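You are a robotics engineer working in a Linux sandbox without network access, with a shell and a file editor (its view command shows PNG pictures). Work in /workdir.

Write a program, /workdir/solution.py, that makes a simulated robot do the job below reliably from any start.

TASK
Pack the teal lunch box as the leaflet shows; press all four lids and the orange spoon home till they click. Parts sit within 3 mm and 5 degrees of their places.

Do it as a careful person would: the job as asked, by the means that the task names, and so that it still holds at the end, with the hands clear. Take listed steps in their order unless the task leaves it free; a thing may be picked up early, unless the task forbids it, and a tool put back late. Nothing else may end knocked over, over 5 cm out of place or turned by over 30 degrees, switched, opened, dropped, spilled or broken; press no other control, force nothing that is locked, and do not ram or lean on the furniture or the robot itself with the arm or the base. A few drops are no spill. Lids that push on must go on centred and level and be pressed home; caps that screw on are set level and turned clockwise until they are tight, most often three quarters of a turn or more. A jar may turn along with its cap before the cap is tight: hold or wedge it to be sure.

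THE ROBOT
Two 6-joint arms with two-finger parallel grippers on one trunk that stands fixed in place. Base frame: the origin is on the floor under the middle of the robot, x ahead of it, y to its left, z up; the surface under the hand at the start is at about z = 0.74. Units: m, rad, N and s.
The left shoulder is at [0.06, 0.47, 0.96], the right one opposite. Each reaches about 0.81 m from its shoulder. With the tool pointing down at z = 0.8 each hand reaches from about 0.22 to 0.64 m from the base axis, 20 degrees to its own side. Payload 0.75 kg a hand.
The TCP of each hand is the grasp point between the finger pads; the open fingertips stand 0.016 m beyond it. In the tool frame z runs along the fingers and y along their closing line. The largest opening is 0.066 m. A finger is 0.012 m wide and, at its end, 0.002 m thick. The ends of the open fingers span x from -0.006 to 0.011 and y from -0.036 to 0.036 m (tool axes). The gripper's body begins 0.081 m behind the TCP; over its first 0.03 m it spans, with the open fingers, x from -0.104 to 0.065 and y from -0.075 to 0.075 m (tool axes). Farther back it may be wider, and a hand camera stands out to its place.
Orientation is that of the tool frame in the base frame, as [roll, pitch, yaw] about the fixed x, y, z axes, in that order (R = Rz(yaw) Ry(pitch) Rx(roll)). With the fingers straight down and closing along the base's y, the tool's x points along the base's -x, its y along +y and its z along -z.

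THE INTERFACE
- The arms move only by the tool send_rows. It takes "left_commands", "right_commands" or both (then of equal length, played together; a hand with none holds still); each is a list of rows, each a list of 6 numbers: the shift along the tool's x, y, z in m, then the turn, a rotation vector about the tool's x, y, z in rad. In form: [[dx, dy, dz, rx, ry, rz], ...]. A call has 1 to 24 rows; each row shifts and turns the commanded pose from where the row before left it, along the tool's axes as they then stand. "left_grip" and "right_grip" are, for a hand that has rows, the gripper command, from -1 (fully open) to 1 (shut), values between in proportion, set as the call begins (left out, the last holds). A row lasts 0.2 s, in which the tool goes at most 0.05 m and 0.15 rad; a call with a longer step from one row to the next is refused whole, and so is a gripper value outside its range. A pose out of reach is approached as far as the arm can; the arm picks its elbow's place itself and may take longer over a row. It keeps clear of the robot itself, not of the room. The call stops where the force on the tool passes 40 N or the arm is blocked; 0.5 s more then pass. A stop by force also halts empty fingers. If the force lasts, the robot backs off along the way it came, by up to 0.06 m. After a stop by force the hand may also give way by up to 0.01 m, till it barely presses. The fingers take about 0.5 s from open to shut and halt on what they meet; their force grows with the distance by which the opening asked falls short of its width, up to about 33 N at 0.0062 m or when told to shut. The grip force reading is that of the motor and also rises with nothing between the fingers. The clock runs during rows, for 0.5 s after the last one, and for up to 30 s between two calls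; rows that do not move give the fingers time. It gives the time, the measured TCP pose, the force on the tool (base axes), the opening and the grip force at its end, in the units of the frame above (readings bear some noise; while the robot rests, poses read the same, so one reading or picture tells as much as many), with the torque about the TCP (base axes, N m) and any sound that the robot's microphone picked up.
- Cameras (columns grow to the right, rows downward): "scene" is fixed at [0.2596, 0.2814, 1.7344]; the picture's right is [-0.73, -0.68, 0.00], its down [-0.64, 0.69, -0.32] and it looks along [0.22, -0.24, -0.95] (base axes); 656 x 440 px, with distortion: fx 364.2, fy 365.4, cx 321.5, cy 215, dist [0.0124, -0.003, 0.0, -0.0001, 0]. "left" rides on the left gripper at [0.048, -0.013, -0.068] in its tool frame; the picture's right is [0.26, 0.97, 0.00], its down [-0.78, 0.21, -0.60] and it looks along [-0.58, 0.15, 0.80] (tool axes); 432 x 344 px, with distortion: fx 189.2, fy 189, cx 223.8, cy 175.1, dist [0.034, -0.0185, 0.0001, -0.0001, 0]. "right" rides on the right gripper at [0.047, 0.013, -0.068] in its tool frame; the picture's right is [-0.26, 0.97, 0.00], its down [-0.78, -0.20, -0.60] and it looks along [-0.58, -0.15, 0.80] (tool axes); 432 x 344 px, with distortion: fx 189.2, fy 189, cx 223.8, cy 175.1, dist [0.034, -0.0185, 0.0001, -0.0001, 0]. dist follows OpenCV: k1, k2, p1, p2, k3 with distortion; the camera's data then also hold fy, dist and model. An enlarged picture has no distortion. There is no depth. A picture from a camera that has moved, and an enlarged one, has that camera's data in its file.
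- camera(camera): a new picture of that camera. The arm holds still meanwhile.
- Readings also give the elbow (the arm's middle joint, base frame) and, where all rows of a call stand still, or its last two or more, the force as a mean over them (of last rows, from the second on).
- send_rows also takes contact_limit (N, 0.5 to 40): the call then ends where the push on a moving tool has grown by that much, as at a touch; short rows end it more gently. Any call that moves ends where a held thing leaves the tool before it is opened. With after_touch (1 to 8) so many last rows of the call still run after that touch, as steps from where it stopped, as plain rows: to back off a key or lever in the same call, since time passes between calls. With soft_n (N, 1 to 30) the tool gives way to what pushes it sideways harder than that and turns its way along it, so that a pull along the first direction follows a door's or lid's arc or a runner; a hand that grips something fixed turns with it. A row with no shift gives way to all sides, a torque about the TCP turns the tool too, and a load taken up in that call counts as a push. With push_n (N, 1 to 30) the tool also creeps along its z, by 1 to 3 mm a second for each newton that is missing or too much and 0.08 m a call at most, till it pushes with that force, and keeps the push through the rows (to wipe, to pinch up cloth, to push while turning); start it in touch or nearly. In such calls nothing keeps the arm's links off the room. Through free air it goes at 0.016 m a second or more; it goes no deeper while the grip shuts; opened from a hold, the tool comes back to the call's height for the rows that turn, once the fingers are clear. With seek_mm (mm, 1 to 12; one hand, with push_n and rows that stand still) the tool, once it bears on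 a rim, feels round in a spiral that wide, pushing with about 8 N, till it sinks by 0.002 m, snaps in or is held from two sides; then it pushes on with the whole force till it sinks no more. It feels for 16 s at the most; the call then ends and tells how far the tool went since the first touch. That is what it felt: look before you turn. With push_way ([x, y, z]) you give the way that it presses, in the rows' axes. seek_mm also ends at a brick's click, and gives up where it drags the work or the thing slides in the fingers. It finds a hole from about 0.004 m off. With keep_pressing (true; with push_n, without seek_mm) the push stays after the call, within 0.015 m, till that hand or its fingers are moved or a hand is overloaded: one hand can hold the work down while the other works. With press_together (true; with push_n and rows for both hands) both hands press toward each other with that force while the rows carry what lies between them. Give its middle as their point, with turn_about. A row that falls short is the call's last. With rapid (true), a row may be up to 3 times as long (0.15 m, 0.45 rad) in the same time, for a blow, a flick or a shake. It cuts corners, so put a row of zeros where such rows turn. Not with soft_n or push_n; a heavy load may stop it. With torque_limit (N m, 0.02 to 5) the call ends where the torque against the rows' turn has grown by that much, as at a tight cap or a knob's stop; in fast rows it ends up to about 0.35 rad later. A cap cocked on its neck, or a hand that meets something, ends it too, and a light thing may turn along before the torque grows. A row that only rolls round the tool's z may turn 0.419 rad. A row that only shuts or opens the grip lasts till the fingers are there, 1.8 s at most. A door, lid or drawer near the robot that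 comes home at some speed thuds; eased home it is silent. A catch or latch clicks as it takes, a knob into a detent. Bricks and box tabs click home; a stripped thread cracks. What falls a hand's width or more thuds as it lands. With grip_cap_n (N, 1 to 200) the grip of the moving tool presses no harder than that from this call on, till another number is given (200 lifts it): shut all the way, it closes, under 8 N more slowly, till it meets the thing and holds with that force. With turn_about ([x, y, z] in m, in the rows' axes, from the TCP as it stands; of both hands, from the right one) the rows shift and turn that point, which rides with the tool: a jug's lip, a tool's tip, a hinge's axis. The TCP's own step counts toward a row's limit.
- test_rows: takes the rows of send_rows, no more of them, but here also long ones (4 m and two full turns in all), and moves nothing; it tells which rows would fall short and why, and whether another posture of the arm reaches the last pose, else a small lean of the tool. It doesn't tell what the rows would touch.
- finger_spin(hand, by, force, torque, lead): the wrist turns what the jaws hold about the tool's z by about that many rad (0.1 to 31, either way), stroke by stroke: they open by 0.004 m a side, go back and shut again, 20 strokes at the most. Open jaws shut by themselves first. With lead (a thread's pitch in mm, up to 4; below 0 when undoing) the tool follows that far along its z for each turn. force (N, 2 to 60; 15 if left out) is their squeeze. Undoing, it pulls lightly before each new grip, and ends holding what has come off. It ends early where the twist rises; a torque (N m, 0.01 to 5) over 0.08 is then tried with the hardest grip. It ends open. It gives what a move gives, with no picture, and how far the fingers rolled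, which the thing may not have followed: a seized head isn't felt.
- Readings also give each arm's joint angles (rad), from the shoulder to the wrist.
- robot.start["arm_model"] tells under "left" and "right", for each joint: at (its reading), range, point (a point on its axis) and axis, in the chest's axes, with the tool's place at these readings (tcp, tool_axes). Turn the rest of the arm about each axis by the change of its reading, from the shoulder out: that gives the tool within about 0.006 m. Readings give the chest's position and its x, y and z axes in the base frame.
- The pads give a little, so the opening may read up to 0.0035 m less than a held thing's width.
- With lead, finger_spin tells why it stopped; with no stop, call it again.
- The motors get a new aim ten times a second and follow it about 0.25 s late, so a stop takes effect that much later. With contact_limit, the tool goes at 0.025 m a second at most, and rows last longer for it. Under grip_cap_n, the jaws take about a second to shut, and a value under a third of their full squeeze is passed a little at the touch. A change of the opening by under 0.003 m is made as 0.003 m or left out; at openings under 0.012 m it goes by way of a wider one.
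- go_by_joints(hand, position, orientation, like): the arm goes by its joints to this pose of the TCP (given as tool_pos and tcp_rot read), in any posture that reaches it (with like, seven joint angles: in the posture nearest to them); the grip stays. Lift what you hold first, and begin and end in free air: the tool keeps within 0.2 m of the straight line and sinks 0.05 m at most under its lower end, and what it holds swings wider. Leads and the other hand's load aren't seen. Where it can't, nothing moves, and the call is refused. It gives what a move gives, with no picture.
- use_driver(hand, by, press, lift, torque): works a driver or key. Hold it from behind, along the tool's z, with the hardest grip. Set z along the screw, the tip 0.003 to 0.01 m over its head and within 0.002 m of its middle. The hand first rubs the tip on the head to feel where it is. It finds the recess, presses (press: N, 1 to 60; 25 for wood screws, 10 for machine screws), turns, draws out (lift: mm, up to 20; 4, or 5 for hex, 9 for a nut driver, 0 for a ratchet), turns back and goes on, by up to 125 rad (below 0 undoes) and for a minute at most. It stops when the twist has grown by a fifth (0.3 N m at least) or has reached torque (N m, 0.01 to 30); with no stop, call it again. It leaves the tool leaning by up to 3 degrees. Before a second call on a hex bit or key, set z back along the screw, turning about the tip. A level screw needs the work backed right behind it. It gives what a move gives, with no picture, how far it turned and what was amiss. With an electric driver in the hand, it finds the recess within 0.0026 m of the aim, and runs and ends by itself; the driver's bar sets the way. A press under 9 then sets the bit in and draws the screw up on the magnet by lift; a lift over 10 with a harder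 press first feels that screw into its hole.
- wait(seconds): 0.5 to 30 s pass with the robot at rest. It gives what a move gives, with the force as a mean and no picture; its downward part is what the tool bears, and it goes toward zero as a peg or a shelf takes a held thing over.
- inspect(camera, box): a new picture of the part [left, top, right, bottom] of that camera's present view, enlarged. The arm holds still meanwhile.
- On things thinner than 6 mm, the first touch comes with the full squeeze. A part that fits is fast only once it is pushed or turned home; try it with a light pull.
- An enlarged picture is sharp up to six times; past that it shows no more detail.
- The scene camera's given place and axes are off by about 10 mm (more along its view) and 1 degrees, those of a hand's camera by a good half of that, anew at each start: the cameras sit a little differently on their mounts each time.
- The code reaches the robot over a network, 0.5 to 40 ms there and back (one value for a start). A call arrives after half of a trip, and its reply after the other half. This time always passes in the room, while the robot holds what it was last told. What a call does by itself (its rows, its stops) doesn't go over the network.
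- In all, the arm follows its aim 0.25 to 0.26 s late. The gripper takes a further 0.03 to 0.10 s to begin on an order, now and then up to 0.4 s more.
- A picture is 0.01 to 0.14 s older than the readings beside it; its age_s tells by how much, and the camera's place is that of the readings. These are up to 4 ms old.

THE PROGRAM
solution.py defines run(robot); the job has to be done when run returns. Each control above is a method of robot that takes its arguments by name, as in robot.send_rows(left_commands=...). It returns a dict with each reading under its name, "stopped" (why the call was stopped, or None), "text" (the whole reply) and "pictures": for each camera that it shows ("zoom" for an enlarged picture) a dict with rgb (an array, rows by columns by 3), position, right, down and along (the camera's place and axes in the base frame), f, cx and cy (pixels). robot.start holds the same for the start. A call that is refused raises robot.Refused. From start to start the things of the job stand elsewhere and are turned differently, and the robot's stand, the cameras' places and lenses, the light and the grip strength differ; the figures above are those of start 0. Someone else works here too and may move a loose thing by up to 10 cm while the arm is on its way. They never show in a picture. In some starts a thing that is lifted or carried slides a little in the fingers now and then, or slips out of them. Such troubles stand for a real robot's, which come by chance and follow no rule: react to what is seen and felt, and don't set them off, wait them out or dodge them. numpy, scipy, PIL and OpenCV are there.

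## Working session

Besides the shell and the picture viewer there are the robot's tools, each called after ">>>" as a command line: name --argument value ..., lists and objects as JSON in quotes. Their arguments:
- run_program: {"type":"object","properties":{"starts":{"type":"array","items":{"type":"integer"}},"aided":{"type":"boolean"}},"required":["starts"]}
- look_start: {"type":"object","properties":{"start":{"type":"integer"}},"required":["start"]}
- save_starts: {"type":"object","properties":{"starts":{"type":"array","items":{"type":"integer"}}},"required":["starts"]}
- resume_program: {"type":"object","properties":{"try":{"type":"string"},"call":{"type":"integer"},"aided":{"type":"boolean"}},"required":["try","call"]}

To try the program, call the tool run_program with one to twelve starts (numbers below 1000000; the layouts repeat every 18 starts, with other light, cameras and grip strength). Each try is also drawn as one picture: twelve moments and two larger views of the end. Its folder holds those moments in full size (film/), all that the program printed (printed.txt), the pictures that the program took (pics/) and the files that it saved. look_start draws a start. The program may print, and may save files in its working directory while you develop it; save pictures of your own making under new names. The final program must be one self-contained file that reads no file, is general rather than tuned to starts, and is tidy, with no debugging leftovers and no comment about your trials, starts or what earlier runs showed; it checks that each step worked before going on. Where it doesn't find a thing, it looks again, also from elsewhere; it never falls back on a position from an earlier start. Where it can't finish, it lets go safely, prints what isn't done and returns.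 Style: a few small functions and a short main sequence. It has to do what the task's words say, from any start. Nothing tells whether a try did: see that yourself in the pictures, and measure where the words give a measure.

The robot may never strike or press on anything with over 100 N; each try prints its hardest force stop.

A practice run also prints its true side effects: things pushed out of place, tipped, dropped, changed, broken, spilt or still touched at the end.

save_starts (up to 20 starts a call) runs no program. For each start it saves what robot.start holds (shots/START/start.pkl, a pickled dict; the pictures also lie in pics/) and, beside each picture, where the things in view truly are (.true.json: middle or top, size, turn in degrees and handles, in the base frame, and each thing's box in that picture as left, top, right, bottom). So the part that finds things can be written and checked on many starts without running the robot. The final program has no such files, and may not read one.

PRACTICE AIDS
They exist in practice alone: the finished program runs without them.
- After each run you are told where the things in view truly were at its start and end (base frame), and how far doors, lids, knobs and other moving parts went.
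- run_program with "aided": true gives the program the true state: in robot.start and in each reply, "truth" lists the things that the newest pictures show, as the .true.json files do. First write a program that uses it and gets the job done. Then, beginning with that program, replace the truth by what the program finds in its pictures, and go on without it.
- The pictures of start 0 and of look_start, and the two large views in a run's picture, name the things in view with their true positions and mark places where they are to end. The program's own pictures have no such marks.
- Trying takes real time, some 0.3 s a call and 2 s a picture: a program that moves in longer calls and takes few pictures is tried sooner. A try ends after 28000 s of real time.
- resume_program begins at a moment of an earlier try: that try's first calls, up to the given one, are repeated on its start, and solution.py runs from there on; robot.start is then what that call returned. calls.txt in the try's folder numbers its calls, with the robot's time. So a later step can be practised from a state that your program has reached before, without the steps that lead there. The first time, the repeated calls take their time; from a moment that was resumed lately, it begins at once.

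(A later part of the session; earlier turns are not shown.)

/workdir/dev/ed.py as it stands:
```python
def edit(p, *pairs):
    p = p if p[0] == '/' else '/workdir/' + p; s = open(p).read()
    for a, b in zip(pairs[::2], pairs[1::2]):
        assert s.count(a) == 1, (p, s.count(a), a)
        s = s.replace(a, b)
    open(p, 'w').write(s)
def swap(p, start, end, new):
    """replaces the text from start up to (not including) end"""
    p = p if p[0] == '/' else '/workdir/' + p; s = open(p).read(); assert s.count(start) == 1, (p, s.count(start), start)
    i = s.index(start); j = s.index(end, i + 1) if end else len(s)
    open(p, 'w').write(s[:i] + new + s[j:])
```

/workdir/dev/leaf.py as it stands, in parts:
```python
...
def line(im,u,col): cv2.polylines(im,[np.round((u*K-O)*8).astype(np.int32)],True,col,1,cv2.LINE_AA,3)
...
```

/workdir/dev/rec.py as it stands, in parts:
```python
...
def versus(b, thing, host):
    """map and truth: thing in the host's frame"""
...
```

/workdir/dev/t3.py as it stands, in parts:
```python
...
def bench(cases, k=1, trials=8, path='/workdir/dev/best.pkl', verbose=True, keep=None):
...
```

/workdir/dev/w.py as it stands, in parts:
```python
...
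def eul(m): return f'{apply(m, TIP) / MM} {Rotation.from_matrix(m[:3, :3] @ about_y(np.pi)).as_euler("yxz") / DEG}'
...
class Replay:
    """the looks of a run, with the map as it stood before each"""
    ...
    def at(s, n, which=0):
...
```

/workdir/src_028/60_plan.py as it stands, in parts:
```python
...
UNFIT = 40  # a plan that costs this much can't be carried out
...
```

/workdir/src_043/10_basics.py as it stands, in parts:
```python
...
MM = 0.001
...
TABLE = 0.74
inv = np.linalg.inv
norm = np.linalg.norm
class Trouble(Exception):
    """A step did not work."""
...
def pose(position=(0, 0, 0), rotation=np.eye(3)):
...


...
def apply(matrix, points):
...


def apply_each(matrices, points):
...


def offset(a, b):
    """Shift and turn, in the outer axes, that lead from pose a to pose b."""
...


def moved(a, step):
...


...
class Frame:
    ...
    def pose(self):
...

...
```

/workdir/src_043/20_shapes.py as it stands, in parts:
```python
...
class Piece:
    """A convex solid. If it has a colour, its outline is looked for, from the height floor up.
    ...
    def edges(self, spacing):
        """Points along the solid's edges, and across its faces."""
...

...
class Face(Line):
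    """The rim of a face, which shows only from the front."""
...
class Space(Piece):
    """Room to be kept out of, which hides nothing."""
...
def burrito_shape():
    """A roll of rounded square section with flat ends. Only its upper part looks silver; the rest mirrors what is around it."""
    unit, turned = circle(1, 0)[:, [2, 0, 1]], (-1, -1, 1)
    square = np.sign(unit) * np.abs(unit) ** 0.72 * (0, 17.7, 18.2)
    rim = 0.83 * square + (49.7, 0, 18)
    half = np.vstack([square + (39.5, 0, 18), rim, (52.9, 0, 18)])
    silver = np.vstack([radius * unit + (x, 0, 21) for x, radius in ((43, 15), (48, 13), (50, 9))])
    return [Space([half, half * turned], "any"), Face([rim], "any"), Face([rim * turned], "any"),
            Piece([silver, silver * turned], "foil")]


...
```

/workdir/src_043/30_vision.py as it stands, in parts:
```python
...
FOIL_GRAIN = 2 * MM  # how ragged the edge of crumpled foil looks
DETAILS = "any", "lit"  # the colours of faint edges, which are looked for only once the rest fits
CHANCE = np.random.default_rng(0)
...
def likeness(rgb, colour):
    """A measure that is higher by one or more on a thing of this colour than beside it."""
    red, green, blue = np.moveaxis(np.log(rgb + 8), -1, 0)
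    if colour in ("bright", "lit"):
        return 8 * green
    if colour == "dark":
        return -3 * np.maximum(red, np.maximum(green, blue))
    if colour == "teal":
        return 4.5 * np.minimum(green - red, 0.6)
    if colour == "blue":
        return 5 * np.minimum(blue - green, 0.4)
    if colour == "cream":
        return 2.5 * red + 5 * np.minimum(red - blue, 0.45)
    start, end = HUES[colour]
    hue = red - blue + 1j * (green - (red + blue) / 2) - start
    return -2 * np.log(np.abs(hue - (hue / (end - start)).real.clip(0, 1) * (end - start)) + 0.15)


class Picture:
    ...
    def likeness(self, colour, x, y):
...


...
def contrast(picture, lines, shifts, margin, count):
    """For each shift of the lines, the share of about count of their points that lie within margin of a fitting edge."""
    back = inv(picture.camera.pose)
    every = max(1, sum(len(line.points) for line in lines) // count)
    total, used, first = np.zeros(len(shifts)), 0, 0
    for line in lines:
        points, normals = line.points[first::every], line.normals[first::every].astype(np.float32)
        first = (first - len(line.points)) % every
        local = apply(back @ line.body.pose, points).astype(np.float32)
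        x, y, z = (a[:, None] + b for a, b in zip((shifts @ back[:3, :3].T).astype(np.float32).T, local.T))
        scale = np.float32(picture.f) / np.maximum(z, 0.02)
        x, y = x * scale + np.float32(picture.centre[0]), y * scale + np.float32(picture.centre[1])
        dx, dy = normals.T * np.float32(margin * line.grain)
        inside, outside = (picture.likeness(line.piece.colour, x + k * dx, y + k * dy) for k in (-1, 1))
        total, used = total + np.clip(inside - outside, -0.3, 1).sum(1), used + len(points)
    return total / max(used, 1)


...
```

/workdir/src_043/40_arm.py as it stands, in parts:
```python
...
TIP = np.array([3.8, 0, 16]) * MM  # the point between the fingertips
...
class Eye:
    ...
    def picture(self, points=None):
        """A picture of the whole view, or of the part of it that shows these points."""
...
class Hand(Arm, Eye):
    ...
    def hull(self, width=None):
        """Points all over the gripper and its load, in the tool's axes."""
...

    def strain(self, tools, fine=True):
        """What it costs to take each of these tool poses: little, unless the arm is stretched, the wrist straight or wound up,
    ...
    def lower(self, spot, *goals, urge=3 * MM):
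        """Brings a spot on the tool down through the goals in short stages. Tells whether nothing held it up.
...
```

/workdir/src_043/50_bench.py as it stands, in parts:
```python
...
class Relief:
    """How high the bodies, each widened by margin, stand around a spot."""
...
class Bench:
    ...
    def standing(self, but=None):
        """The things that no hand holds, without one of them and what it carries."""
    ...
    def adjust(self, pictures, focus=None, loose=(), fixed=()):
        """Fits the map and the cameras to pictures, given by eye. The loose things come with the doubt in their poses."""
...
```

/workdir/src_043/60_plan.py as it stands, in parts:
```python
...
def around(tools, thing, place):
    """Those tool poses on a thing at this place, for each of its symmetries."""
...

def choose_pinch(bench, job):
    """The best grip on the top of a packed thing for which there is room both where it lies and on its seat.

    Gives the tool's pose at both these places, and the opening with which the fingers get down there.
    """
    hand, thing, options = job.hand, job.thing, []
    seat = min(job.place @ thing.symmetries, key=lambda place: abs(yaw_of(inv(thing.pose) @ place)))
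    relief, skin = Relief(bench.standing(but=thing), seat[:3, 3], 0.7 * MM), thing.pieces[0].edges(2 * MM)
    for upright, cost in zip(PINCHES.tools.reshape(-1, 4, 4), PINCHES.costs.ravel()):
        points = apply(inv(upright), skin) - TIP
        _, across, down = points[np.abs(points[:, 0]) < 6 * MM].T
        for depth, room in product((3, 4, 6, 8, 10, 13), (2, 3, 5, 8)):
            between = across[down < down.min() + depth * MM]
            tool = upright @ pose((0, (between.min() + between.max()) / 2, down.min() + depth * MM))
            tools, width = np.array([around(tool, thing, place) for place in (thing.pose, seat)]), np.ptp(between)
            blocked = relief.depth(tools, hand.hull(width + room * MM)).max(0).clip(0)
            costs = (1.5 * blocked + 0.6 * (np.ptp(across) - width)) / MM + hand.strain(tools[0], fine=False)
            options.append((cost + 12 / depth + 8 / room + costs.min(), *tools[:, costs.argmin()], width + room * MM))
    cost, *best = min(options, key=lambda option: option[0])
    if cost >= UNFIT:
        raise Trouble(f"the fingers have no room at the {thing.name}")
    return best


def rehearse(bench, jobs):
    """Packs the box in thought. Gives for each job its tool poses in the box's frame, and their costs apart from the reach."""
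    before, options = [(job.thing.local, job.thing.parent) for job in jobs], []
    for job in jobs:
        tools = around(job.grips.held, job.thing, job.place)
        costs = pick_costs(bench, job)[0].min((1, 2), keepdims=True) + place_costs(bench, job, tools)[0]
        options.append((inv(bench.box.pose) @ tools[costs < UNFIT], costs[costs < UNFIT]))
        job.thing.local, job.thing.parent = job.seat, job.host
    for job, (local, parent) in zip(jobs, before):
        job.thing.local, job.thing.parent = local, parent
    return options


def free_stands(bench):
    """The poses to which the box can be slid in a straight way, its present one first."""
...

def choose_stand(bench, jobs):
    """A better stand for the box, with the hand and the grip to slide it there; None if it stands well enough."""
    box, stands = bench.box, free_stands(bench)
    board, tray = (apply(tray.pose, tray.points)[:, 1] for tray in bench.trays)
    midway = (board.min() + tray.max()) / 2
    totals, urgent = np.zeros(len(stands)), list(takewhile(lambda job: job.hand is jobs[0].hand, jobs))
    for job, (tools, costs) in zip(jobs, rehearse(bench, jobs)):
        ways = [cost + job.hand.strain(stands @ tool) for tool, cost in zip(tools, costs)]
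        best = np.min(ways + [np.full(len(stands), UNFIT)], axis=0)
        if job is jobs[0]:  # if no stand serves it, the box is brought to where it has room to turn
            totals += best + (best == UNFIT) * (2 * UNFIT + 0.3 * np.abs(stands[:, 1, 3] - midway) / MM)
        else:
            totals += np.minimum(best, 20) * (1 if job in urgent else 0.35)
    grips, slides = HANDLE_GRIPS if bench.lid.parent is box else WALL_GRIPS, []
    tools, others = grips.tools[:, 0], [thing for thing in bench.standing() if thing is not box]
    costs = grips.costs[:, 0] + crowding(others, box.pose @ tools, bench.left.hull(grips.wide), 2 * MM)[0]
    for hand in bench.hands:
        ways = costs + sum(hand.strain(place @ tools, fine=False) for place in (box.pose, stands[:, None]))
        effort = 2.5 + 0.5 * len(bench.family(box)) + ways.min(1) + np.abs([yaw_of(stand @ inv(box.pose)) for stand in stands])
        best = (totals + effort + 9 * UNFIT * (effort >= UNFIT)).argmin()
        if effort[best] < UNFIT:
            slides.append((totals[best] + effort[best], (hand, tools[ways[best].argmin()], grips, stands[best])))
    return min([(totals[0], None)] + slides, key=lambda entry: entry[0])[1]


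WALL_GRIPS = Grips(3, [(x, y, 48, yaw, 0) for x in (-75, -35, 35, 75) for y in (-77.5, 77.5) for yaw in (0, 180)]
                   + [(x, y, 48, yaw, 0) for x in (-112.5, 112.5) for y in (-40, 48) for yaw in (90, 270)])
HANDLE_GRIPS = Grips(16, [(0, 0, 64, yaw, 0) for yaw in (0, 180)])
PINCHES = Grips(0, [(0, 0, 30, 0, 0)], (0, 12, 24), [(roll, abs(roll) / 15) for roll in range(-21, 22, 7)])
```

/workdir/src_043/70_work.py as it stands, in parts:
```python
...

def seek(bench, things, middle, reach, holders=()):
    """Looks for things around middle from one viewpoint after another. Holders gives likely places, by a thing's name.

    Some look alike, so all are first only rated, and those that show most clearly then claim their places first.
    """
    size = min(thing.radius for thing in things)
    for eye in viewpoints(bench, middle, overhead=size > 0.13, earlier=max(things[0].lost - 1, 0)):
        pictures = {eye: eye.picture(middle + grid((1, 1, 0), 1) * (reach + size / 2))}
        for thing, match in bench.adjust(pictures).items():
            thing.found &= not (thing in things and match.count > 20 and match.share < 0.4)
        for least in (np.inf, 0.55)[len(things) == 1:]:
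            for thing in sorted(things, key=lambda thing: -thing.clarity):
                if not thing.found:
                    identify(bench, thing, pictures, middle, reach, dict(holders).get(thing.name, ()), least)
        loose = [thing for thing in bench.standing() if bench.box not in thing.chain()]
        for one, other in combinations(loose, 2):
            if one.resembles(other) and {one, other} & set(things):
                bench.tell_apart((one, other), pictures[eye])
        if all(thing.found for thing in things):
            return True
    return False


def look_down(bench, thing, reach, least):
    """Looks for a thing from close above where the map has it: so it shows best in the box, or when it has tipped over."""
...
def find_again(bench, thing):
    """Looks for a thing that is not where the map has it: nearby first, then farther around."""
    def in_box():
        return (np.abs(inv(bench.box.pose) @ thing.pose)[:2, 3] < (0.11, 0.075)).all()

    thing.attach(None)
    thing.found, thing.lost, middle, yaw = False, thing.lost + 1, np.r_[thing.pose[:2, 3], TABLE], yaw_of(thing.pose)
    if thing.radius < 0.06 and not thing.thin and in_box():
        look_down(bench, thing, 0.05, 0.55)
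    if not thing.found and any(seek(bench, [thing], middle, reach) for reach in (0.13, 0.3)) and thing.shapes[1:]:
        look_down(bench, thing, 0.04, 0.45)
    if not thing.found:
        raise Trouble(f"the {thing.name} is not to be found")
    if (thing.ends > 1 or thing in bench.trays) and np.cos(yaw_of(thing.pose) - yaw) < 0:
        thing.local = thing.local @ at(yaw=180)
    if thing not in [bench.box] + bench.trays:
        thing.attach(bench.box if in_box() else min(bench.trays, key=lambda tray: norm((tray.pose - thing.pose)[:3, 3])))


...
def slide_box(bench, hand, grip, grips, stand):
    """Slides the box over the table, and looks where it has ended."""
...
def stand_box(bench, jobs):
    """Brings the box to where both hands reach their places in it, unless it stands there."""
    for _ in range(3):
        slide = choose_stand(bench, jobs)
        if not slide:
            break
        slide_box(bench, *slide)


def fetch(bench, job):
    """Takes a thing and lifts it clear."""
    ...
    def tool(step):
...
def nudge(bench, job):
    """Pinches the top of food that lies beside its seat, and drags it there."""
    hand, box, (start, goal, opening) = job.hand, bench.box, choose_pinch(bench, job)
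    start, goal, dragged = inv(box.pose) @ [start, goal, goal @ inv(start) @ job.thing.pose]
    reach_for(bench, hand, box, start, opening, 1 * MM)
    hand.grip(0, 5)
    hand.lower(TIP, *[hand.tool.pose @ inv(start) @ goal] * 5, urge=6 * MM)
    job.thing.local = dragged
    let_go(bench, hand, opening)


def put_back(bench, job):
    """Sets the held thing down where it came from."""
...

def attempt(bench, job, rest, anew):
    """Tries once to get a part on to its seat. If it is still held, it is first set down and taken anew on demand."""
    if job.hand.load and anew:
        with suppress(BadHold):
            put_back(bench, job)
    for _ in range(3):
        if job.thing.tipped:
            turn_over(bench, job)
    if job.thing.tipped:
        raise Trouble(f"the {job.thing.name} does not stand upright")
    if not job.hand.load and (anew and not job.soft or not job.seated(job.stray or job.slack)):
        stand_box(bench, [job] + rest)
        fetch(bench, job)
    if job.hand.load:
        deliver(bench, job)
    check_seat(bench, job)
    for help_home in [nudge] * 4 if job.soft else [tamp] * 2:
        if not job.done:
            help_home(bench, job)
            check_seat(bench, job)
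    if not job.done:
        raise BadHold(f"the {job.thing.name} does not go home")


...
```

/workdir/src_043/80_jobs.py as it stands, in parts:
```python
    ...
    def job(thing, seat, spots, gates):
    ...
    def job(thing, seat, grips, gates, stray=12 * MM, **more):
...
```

```bash
cd /workdir && ./p <<'EOF'
from ed import *
edit('src/20_shapes.py', '''    return [Space([half, half * turned], "any"), Face([rim], "any"), Face([rim * turned], "any"),
            Piece([silver, silver * turned], "foil")]''', '''    return [Space([half, half * turned], "any"), Space([half, half * turned], "sheen"),
            Face([rim], "any"), Face([rim * turned], "any"), Piece([silver, silver * turned], "foil")]''')
edit('src/30_vision.py', 'DETAILS = "any", "lit"  #', 'DETAILS = "any", "lit", "sheen"  #',
 '''    if colour == "dark":''', '''    if colour == "sheen":
        return 3 * green
    if colour == "dark":''',
 '''        inside, outside = (picture.likeness(line.piece.colour, x + k * dx, y + k * dy) for k in (-1, 1))
        total, used = total + np.clip(inside - outside, -0.3, 1).sum(1), used + len(points)''',
 '''        cues = {"foil": 1, "sheen": 0.35} if line.piece.colour == "foil" else {line.piece.colour: 1}  # shadows are grey too
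        fall = sum(k * weight * picture.likeness(cue, x - k * dx, y - k * dy) for cue, weight in cues.items() for k in (1, -1))
        total, used = total + np.clip(fall, -0.3, 1).sum(1), used + len(points)''')
EOF
cat > /tmp/r1.py <<'EOF'
from w import *
import w
def old(x): x.pieces = [p for p in x.pieces if p.colour != 'sheen']
def err(b, t):
    w.TAP.seen = {}
    s = versus(b, t, b.box)
    return np.array(s.split('map-true [')[1].rstrip(']').split(), float) if 'map-true' in s else np.full(3, np.nan)
for s in S:
    R = Replay(f'042_start{s}' if s in (150,) else f'043_start{s}'); cnt = {}
    for e in R.S:
        names = e[-1]['names']; load = e[-1]['hands'][0]['load']
        kind = 'pick' if e[3] is not None and names[e[3]] == 'foil burrito' else 'held' if load is not None and names[load] == 'foil burrito' and len(e[2]) == 2 else 'seat' if len(e[2]) == 2 and len(e[4]) == 1 and names[list(e[4])[0]] == 'foil burrito' else None
        if not kind: continue
        cnt[kind] = cnt.get(kind, 0) + 1
        if cnt[kind] > 4: continue
        out = []
        for variant in (0, 1):
            b, jobs, P, f, l = R.at(e[0], -1)
            t = f if kind == 'pick' else b.left.load if kind == 'held' else list(l)[0]
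            if not variant:
                for j in jobs[9:11]: old(j.thing)
            fixed = [t] if kind == 'held' and (inv(b.box.pose) @ t.pose)[2, 3] < 46 * MM else []
            M = b.adjust(P, f, l, fixed)
            out.append(((inv(b.left.tool.pose) @ t.pose)[:3, 3] / MM, M[t].share, err(b, t)))
        print(s, e[0], kind, 'diff', (out[1][0] - out[0][0]).round(1), 'share %.2f %.2f' % (out[0][1], out[1][1]), *([] if kind == 'pick' else ['err', out[0][2][:2].round(1), out[1][2][:2].round(1)]), flush=True)
EOF
(./p > /tmp/o1 2>&1 <<'EOF'
S = [148, 149, 152, 153, 156]
exec(open('/tmp/r1.py').read())
EOF
) & timeout 400 ./p <<'EOF'
S = [154, 151, 157, 158, 159]
exec(open('/tmp/r1.py').read())
EOF
wait; cat /tmp/o1
```

```text
154 199 pick diff [0.2 0.3 0.1] share 0.66 0.61
154 205 pick diff [ 0.6 -0.1  0. ] share 0.68 0.57
154 214 held diff [ 0.1 -0.  -0.1] share 0.66 0.56 err [-1.2 -1.4] [-1.1 -1.2]
154 218 held diff [ 0.1 -0.1 -0.1] share 0.66 0.62 err [ 0.2 -0.8] [ 0.3 -0.8]
154 223 held diff [0. 0. 0.] share 0.62 0.66 err [ 0.3 -0.8] [ 0.5 -0.8]
154 229 seat diff [ 0.2 -0.1 -0.2] share 0.88 0.88 err [0.1 1.1] [0.2 1.2]
154 251 seat diff [-0.   0.  -0.1] share 0.86 0.85 err [-0.3  0.8] [-0.2  0.9]
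154 277 seat diff [ 0.1 -0.  -0. ] share 0.82 0.82 err [-1.6 -0.5] [-1.5 -0.5]
154 307 seat diff [ 0.4 -0.1 -0.3] share 0.79 0.78 err [-1.1 -0.1] [-0.6 -0. ]
154 451 pick diff [ 0.1 -0.  -0.1] share 0.67 0.62
154 454 pick diff [-0.6 -0.  -0.7] share 0.52 0.56
154 465 held diff [-0.  -0.2 -0. ] share 0.68 0.65 err [-0.9  0.9] [-0.9  1. ]
151 206 pick diff [ 0.1 -0.2  0.3] share 0.59 0.55
151 209 pick diff [ 0.1  0.  -0.2] share 0.57 0.52
151 218 held diff [-0.   0.1 -0. ] share 0.65 0.57 err [0.6 0.1] [ 0.5 -0. ]
151 222 held diff [-2.4 -0.4  0.4] share 0.54 0.65 err [0.9 0.4] [0.5 0.6]
151 228 held diff [0. 0. 0.] share 0.46 0.50 err [ 0.8 -0.8] [ 0.7 -0.8]
151 234 seat diff [-0.1 -0.1  0.1] share 0.77 0.75 err [0.7 0.4] [0.5 0.4]
151 264 seat diff [ 0.6 -0.1  0.1] share 0.71 0.74 err [-0.1  0.2] [0.6 0.2]
151 290 seat diff [ 0.  -0.1  0.1] share 0.82 0.84 err [1.  0.8] [0.9 0.7]
151 322 seat diff [-0.1 -0.1  0.1] share 0.80 0.82 err [1.8 1.4] [1.7 1.4]
157 236 pick diff [-0.1 -0.  -0. ] share 0.66 0.64
157 239 pick diff [ 0.  -0.1 -0.2] share 0.63 0.64
157 248 held diff [-0.  0. -0.] share 0.65 0.65 err [-0.4  0. ] [-0.4  0. ]
157 252 held diff [-0.1 -0.   0. ] share 0.65 0.66 err [-1.   0.7] [-1.   0.7]
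157 259 held diff [ 0. -0.  0.] share 0.67 0.66 err [-0.5  0.9] [-0.6  0.9]
157 265 seat diff [ 0.6 -1.2 -0.3] share 0.65 0.69 err [ 0.7 -0.2] [-0.  -0.4]
157 293 seat diff [ 0.4  0.1 -0.4] share 0.74 0.79 err [0.6 0. ] [-0.  -0.1]
157 300 pick diff [-0.1 -0.1 -0.1] share 0.85 0.81
157 303 pick diff [-0.  -0.1 -0.1] share 0.82 0.82
157 311 held diff [-0.  -0.  -0.1] share 0.70 0.63 err [-1.   0.3] [-1.   0.3]
157 328 seat diff [-0.  -1.5 -0.1] share 0.60 0.66 err [-0.7 -0.3] [-0.7 -0.3]
157 354 seat diff [ 0.  -0.2  0. ] share 0.66 0.71 err [-0.  -0.5] [-0.  -0.5]
158 197 pick diff [-1.9 37.6 -1.9] share 0.27 0.33
158 213 pick diff [ 0.1 -0.1 -0.2] share 0.63 0.52
158 216 pick diff [ 0.  -0.  -0.1] share 0.66 0.64
158 226 held diff [-2.4  0.6  1.6] share 0.55 0.51 err [1.8 0.1] [-0.8 -1. ]
158 230 held diff [-2.4  0.   0.7] share 0.60 0.55 err [ 1.8 -0.6] [-1.  -0.8]
158 235 held diff [-2.3  0.1  1.3] share 0.62 0.56 err [ 2.  -0.3] [-0.5 -0.6]
158 245 held diff [-0. -0.  0.] share 0.60 0.61 err [2.  0.1] [1.9 0.2]
158 251 seat diff [ 0.1 -0.2 -0.2] share 0.85 0.83 err [0.2 1.1] [0.2 1.1]
158 275 seat diff [-0.1  0.1  0.3] share 0.86 0.87 err [0.6 0.8] [0.3 0.7]
158 298 seat diff [-0.2  0.6  0.9] share 0.81 0.80 err [-0.  0.] [-0.5 -0.4]
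158 326 seat diff [-0.  -0.1 -0. ] share 0.80 0.80 err [0.2 0.2] [0.1 0.2]
158 359 pick diff [ 0.  -0.1 -0.1] share 0.82 0.84
159 201 pick diff [-0.2 -0.2 -0.3] share 0.66 0.60
159 204 pick diff [ 0.2  0.2 -0.6] share 0.67 0.58
159 214 held diff [-0.   0.1 -0. ] share 0.67 0.59 err [ 0.1 -0.2] [ 0.2 -0.1]
159 219 held diff [0. 0. 0.] share 0.59 0.54 err [ 0.6 -5. ] [ 1.2 -0.9]
159 223 held diff [-0.  0.  0.] share 0.61 0.53 err [ 0.6 -0.4] [ 0.6 -0.5]
159 230 held diff [0. 0. 0.] share 0.62 0.54 err [ 0.5 -4.6] [ 0.5 -4.5]
159 245 pick diff [ 0.7  0.3 -0.8] share 0.71 0.73
159 248 pick diff [ 0.  -0.  -0.1] share 0.65 0.61
159 298 seat diff [-0.  -0.   0.3] share 0.90 0.88 err [-0.2 -0.4] [-0.2 -0.4]
159 326 seat diff [-0.1 -0.3  0.1] share 0.79 0.81 err [-0.2 -0.1] [-0.3 -0.2]
159 361 seat diff [ 0.2 -1.2 -0.2] share 0.63 0.66 err [ 0.7 -0. ] [0.9 0.1]
159 389 seat diff [ 1.7  3.3 -0.1] share 0.55 0.64 err [0.  3.5] [1.4 0.2]
148 304 pick diff [-0.1 -0.1  0.1] share 0.81 0.78
148 308 pick diff [-0.  -0.1 -0.1] share 0.76 0.72
148 317 held diff [-0.1 -0.   0. ] share 0.62 0.56 err [-0.1  0.2] [-0.1  0.1]
148 335 seat diff [ 0.  -0.2 -0.2] share 0.70 0.74 err [0.8 0.5] [0.8 0.4]
148 342 pick diff [-0.1 -0.1 -0. ] share 0.87 0.87
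148 345 pick diff [-0.1 -0.1 -0. ] share 0.89 0.85
148 354 held diff [-0.6  0.3  0.9] share 0.65 0.59 err [-0.8 -0. ] [-0.6  0.5]
148 372 seat diff [0.  0.1 0.2] share 0.59 0.62 err [-0.   0.8] [-0.1  1. ]
149 197 pick diff [-0.1 -0.   0. ] share 0.82 0.82
149 200 pick diff [-0.1 -0.1 -0.1] share 0.72 0.72
149 209 held diff [ 0.1 -0.  -0. ] share 0.62 0.61 err [-0.4  0.9] [-0.5  0.9]
149 213 held diff [-0.1 -0.1 -0. ] share 0.60 0.64 err [0.1 0.3] [0.2 0.3]
149 219 held diff [0. 0. 0.] share 0.67 0.68 err [0.1 0.5] [0.1 0.5]
149 225 seat diff [ 0.2 -0.8 -0.3] share 0.66 0.71 err [0.3 0.7] [0.  0.5]
149 252 seat diff [ 0.3  0.3 -0.6] share 0.74 0.78 err [0.1 0.9] [-0.2  0.8]
149 259 pick diff [-0.1 -0.  -0. ] share 0.92 0.92
149 262 pick diff [-0.1 -0.   0. ] share 0.94 0.94
149 271 held diff [-0.   0.  -0.2] share 0.63 0.57 err [-0.6  0.4] [-0.6  0.4]
149 289 seat diff [ 1.6 -2.8 -0.6] share 0.59 0.61 err [0.6 4.4] [0.3 1.1]
152 206 pick diff [-0.2 -0.1  0.1] share 0.60 0.60
152 211 pick diff [-2.1 -0.1 -0.1] share 0.68 0.67
152 224 held diff [ 0.  0. -0.] share 0.64 0.62 err [0.2 0.2] [0.3 0.2]
152 228 held diff [-0.3 -0.1 -0.4] share 0.64 0.66 err [-0.2 -0.4] [ 0.  -0.5]
152 233 held diff [ 0. -0. -0.] share 0.62 0.65 err [-0.2 -0. ] [-0.3  0.1]
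152 239 seat diff [ 0.2 -0.2 -0.4] share 0.67 0.68 err [-0.4  0.4] [-0.8  0.2]
152 268 seat diff [ 0.2  0.3 -0.8] share 0.80 0.82 err [ 0.5 -0.4] [ 0.9 -0.5]
152 275 pick diff [-0.  -0.1 -0.1] share 0.73 0.67
152 278 pick diff [-0.  -0.1 -0.2] share 0.72 0.63
152 287 held diff [ 0. -0.  0.] share 0.63 0.58 err [-4.2 -1. ] [-4.2 -1.1]
152 341 seat diff [-0.1 -1.1 -0.5] share 0.62 0.68 err [-0.7  0.2] [-0.6 -0.1]
152 374 seat diff [-0.1 -0.8 -0. ] share 0.66 0.71 err [-0.7 -0.8] [-0.7 -0.5]
153 194 pick diff [-0.1 -0.1  0. ] share 0.73 0.74
153 202 pick diff [-0.4 -0.3 -1. ] share 0.71 0.77
153 212 held diff [-0.1  0.   0. ] share 0.63 0.58 err [-1.3 -0.8] [-1.2 -0.8]
153 216 held diff [0. 0. 0.] share 0.60 0.54 err [-1.7 -1.8] [-1.7 -1.9]
153 223 held diff [-0.  0.  0.] share 0.60 0.55 err [-1.8 -0.9] [-1.7 -1. ]
153 228 held diff [-0.  0.  0.] share 0.70 0.66 err [-0.8 -1.5] [-0.7 -1.5]
153 235 pick diff [-0.  -0.2 -0. ] share 0.77 0.77
153 238 pick diff [-0.1 -0.1 -0.1] share 0.74 0.77
153 262 seat diff [-0.  -0.9 -0.1] share 0.69 0.69 err [0.8 0.6] [0.8 0.5]
153 289 seat diff [ 0.2  0.1 -0.3] share 0.80 0.81 err [-1.   0.5] [-1.3  0.4]
153 325 seat diff [-0.  -1.7 -0.1] share 0.66 0.72 err [-0.5  0.4] [-0.5  0.3]
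153 347 seat diff [-0.   0.1  0.2] share 0.63 0.65 err [0.2 0. ] [0.2 0.1]
156 201 pick diff [-0.1  0.1 -0.7] share 0.76 0.80
156 206 pick diff [-0.1  0.2 -1.1] share 0.71 0.68
156 216 held diff [-0.  0.  0.] share 0.60 0.57 err [-4.  -0.3] [-4.8 -0.6]
156 220 held diff [-0.  0.  0.] share 0.58 0.56 err [-4.7  0.2] [-4.5  0.2]
156 229 held diff [0. 0. 0.] share 0.56 0.55 err [-5.2  0.7] [-5.2  0.6]
156 237 held diff [0. 0. 0.] share 0.56 0.54 err [-5.6  0.8] [-5.4  0.8]
156 249 pick diff [-0.   0.2 -0.2] share 0.77 0.75
156 252 pick diff [-0.7  0.  -1.1] share 0.75 0.76
156 275 seat diff [ 0.  -0.9 -0.3] share 0.71 0.70 err [-0.2  0.5] [-0.2  0.3]
156 303 seat diff [ 0.1 -0.  -0.2] share 0.81 0.83 err [-0.1  0.9] [-0.3  0.8]
156 341 seat diff [ 0.1 -0.1 -0. ] share 0.64 0.66 err [0.4 0.2] [0.4 0.2]
156 365 seat diff [ 0.  -1.2 -0.1] share 0.64 0.70 err [-0.4 -0.6] [-0.4 -0.5]
```

```bash
cd /workdir && ./p <<'EOF'
from ed import *
swap('src/60_plan.py', 'def choose_pinch(bench, job):', 'def rehearse(', '''def choose_pinch(bench, job):
    """The best grip on the top of a packed thing for which there is room both where it lies and on its way to its seat.

    Gives the tool's pose at both ends of the way, and the opening with which the fingers get down there.
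    The way ends short of the seat, as a drag tends to overshoot; the finger that pushes should be low.
    """
    hand, thing, options = job.hand, job.thing, []
    way = min((offset(thing.pose, place) for place in job.place @ thing.symmetries), key=lambda way: abs(way[5]))
    places, skin = (thing.pose, moved(thing.pose, 0.8 * way)), thing.pieces[0].edges(2 * MM)
    relief, heading = Relief(bench.standing(but=thing), thing.pose[:3, 3], 0.7 * MM), way[:2] / (norm(way[:2]) + 1 * MM)
    for upright, cost in zip(PINCHES.tools.reshape(-1, 4, 4), PINCHES.costs.ravel()):
        points = apply(inv(upright), skin) - TIP
        _, across, down = points[np.abs(points[:, 0]) < 6 * MM].T
        for depth, room in product((3, 4, 6, 8, 10, 13), (2, 3, 5, 8)):
            between = across[down < down.min() + depth * MM]
            tool = upright @ pose((0, (between.min() + between.max()) / 2, down.min() + depth * MM))
            tools, width = np.array([around(tool, thing, place) for place in places]), np.ptp(between)
            blocked = (relief.depth(tools, hand.hull(width + room * MM)) + 1 * MM).max(0).clip(0)
            dip = tools[0, :, :2, 1] @ heading * tools[0, :, 2, 1] * width / 2
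            costs = (1.5 * blocked + np.ptp(across) - width - 0.5 * dip) / MM + hand.strain(tools[0], fine=False)
            options.append((cost + 12 / depth + 8 / room + costs.min(), *tools[:, costs.argmin()], width + room * MM))
    cost, *best = min(options, key=lambda option: option[0])
    if cost >= UNFIT:
        raise Trouble(f"the fingers have no room at the {thing.name}")
    return best


''')
edit('src/60_plan.py', '''def choose_stand(bench, jobs):
    """A better stand for the box, with the hand and the grip to slide it there; None if it stands well enough."""
    box, stands = bench.box, free_stands(bench)
''', '''def choose_stand(bench, jobs):
    """A slide that brings the box to a better stand for these jobs, if there is one."""
    stands = free_stands(bench)
''', '''            totals += np.minimum(best, 20) * (1 if job in urgent else 0.35)
    grips, slides = HANDLE_GRIPS if bench.lid.parent is box else WALL_GRIPS, []
''', '''            totals += np.minimum(best, 20) * (1 if job in urgent else 0.35)
    return choose_slide(bench, stands, totals)


def choose_retreat(bench, thing):
    """A slide of the box that gives the fingers room at a thing, unless they have it."""
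    stands = free_stands(bench)
    gaps = (np.abs(apply_each(inv(stands) @ thing.pose, thing.points)[..., :2]) - (114 * MM, 79 * MM)).max(-1).min(-1)
    return choose_slide(bench, stands, 1.5 * (36 - gaps / MM).clip(0))


def choose_slide(bench, stands, totals):
    """Given what the stands cost: the hand and the grip to slide the box to the best one, and that. None if it best stays."""
    box, slides = bench.box, []
    grips = HANDLE_GRIPS if bench.lid.parent is box else WALL_GRIPS
''')
edit('src/70_work.py', 'def seek(bench, things, middle, reach, holders=()):', 'def seek(bench, things, middle, reach, holders=(), enough=0.55):',
 'for least in (np.inf, 0.55)[len(things) == 1:]:', 'for least in (np.inf, enough)[len(things) == 1:]:',
 '''    """Looks for a thing that is not where the map has it: nearby first, then farther around."""
''', '''    """Looks for a thing that is not where the map has it: nearby first, then farther around.

    Shadows and edges can pass for a small thing, so at first only a clear sight of it counts.
    """
''',
 '''    if thing.radius < 0.06 and not thing.thin and in_box():
        look_down(bench, thing, 0.05, 0.55)
    if not thing.found and any(seek(bench, [thing], middle, reach) for reach in (0.13, 0.3)) and thing.shapes[1:]:
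        look_down(bench, thing, 0.04, 0.45)
''', '''    small = thing.radius < 0.06 and not thing.thin
    for reach, least in ((0.13, 0.67), (0.13, 0.6), (0.3, 0.55)) if small else ((0.13, 0.55), (0.3, 0.55)):
        if not thing.found and small and in_box():
            look_down(bench, thing, 0.05, least)
        if not thing.found and seek(bench, [thing], middle, reach, enough=least) and thing.shapes[1:]:
            look_down(bench, thing, 0.04, 0.45)
''',
 '''    hand.lower(TIP, *[hand.tool.pose @ inv(start) @ goal] * 5, urge=6 * MM)
''', '''    with suppress(Trouble):  # the fingers may slide off on the way
        hand.lower(TIP, *[hand.tool.pose @ inv(start) @ goal] * 5, urge=6 * MM)
''',
 '''def attempt(bench, job, rest, anew):''', '''def rescue(bench, job):
    """Slides the box away from a thing that has fallen on the table, and takes that back to where it came from."""
    slide, (host, seat) = choose_retreat(bench, job.thing), job.origin
    if slide:
        slide_box(bench, *slide)
    if not job.thing.tipped:
        fetch(bench, replace(job, host=host, seat=seat, rocks=False))
        put_back(bench, job)


def attempt(bench, job, rest, anew):''',
 '''    for _ in range(3):
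        if job.thing.tipped:''', '''    if job.origin and not job.hand.load and job.thing.pose[2, 3] < TABLE + 1.5 * MM:
        rescue(bench, job)
    for _ in range(3):
        if job.thing.tipped:''')
EOF
awk 'length > 132 {print FILENAME": "FNR}' src/*.py
./p <<'EOF'
from w import *
for s, n, k in ((149,228,9),(154,232,9),(158,254,9),(158,329,9),(151,237,9),(151,267,9),(151,362,9),(155,232,9),(153,328,10),(157,331,10),(154,487,10),(158,400,10),(159,364,10),(156,344,10),(156,422,11),(150,433,11),(153,417,11),(159,432,11),(157,422,11),(149,422,12),(148,491,12)):
    R = Replay(f'043_start{s}'); n2 = min(x[0] for x in R.S if x[0] > n)
    b, jobs, P, f, l = R.at(n2, 0); j = jobs[k]
    r = choose_pinch(b, j)
    print(s, n, j.thing.name, j.thing.local[:2,3]/MM, eul(inv(b.box.pose) @ r[0]), (apply(r[1], TIP) - apply(r[0], TIP)) @ b.box.pose[:3, :3] / MM, round(r[2]/MM,1))
EOF
```

```text
149 228 foil burrito [-51.96 -47.22] [-51.9  -45.94  28.48] [ -0.   -21.    -2.96] [-1.04 -5.66  0.  ] 40.1
154 232 foil burrito [-50.58 -45.61] [-51.34 -43.59  33.92] [-24.    14.   179.33] [-2.12 -6.96  0.  ] 34.9
158 254 foil burrito [-55.4  -49.08] [-56.29 -47.11  33.92] [ -24.    14.  -177.2] [ 1.84 -4.14  0.  ] 34.9
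158 329 foil burrito [-54.81 -50.92] [-56.56 -48.88  31.41] [ -24.     21.   -177.94] [ 1.35 -2.66  0.  ] 37.0
151 237 foil burrito [-56.56 -47.85] [-57.6  -46.5   29.71] [ -12.     21.   -178.47] [ 2.72 -5.14  0.  ] 39.4
151 267 foil burrito [-53.35 -57.21] [-53.77 -54.52  32.34] [ -12.     21.   -179.17] [0.15 2.34 0.  ] 37.0
151 362 foil burrito [-55.69 -57.91] [-56.15 -54.37  33.8 ] [ -24.     21.   -179.86] [2.   2.89 0.  ] 34.5
155 232 foil burrito [-56.77 -54.03] [-56.74 -52.74  28.48] [ -0.   -21.    -1.14] [ 2.83 -0.22  0.  ] 40.1
153 328 foil burrito [-53.56 -15.34] [-53.5  -17.46  34.09] [-12.    14.    -2.04] [0.35 3.63 0.  ] 33.9
157 331 foil burrito [-55.6  -15.45] [-55.61 -16.77  34.68] [-0.    7.   -0.76] [1.93 3.72 0.  ] 34.4
154 487 foil burrito [-52.37 -14.86] [-52.26 -16.05  35.8 ] [-12.    -7.   178.84] [-0.64  3.25  0.  ] 32.9
158 400 foil burrito [-53.64 -14.29] [-53.45 -15.48  35.8 ] [ -12.     -7.   -177.42] [0.31 2.79 0.  ] 32.9
159 364 foil burrito [-51.98 -16.48] [-52.3  -17.42  33.86] [-12.    -7.   177.68] [-0.95  4.53  0.  ] 33.9
156 344 foil burrito [-53.59  -8.85] [-53.67 -10.85  32.97] [-0.   14.   -2.04] [ 0.37 -1.56  0.  ] 34.4
156 422 blue ice pack [ 22.87 -28.64] [ 22.87 -28.64  46.3 ] [-0.   0.  89.7] [-0.7  -3.08  0.  ] 28.0
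150 433 blue ice pack [ 22.26 -28.79] [ 22.23 -31.19  46.61] [-12.     0.    89.22] [-0.18 -2.97  0.  ] 28.0
153 417 blue ice pack [ 23.49 -34.7 ] [ 23.48 -37.1   46.61] [-12.    0.   89.7] [-1.18  1.76  0.  ] 28.0
159 432 blue ice pack [ 20.96 -28.05] [ 20.97 -33.6   48.73] [-24.    0.   90.1] [ 0.83 -3.56  0.  ] 21.4
157 422 blue ice pack [ 22.87 -36.51] [ 22.87 -36.51  46.3 ] [-0.    0.   89.57] [-0.7   3.21  0.  ] 28.0
149 422 mandarin [ 79.36 -37.55] [ 81.05 -38.54  31.85] [-24.     0.   -30.14] [-3.32  4.04  0.  ] 54.7
148 491 mandarin [ 72.81 -30.89] [ 72.81 -30.89  28.3 ] [-0.    0.   -0.21] [ 1.91 -1.28  0.  ] 56.4
```

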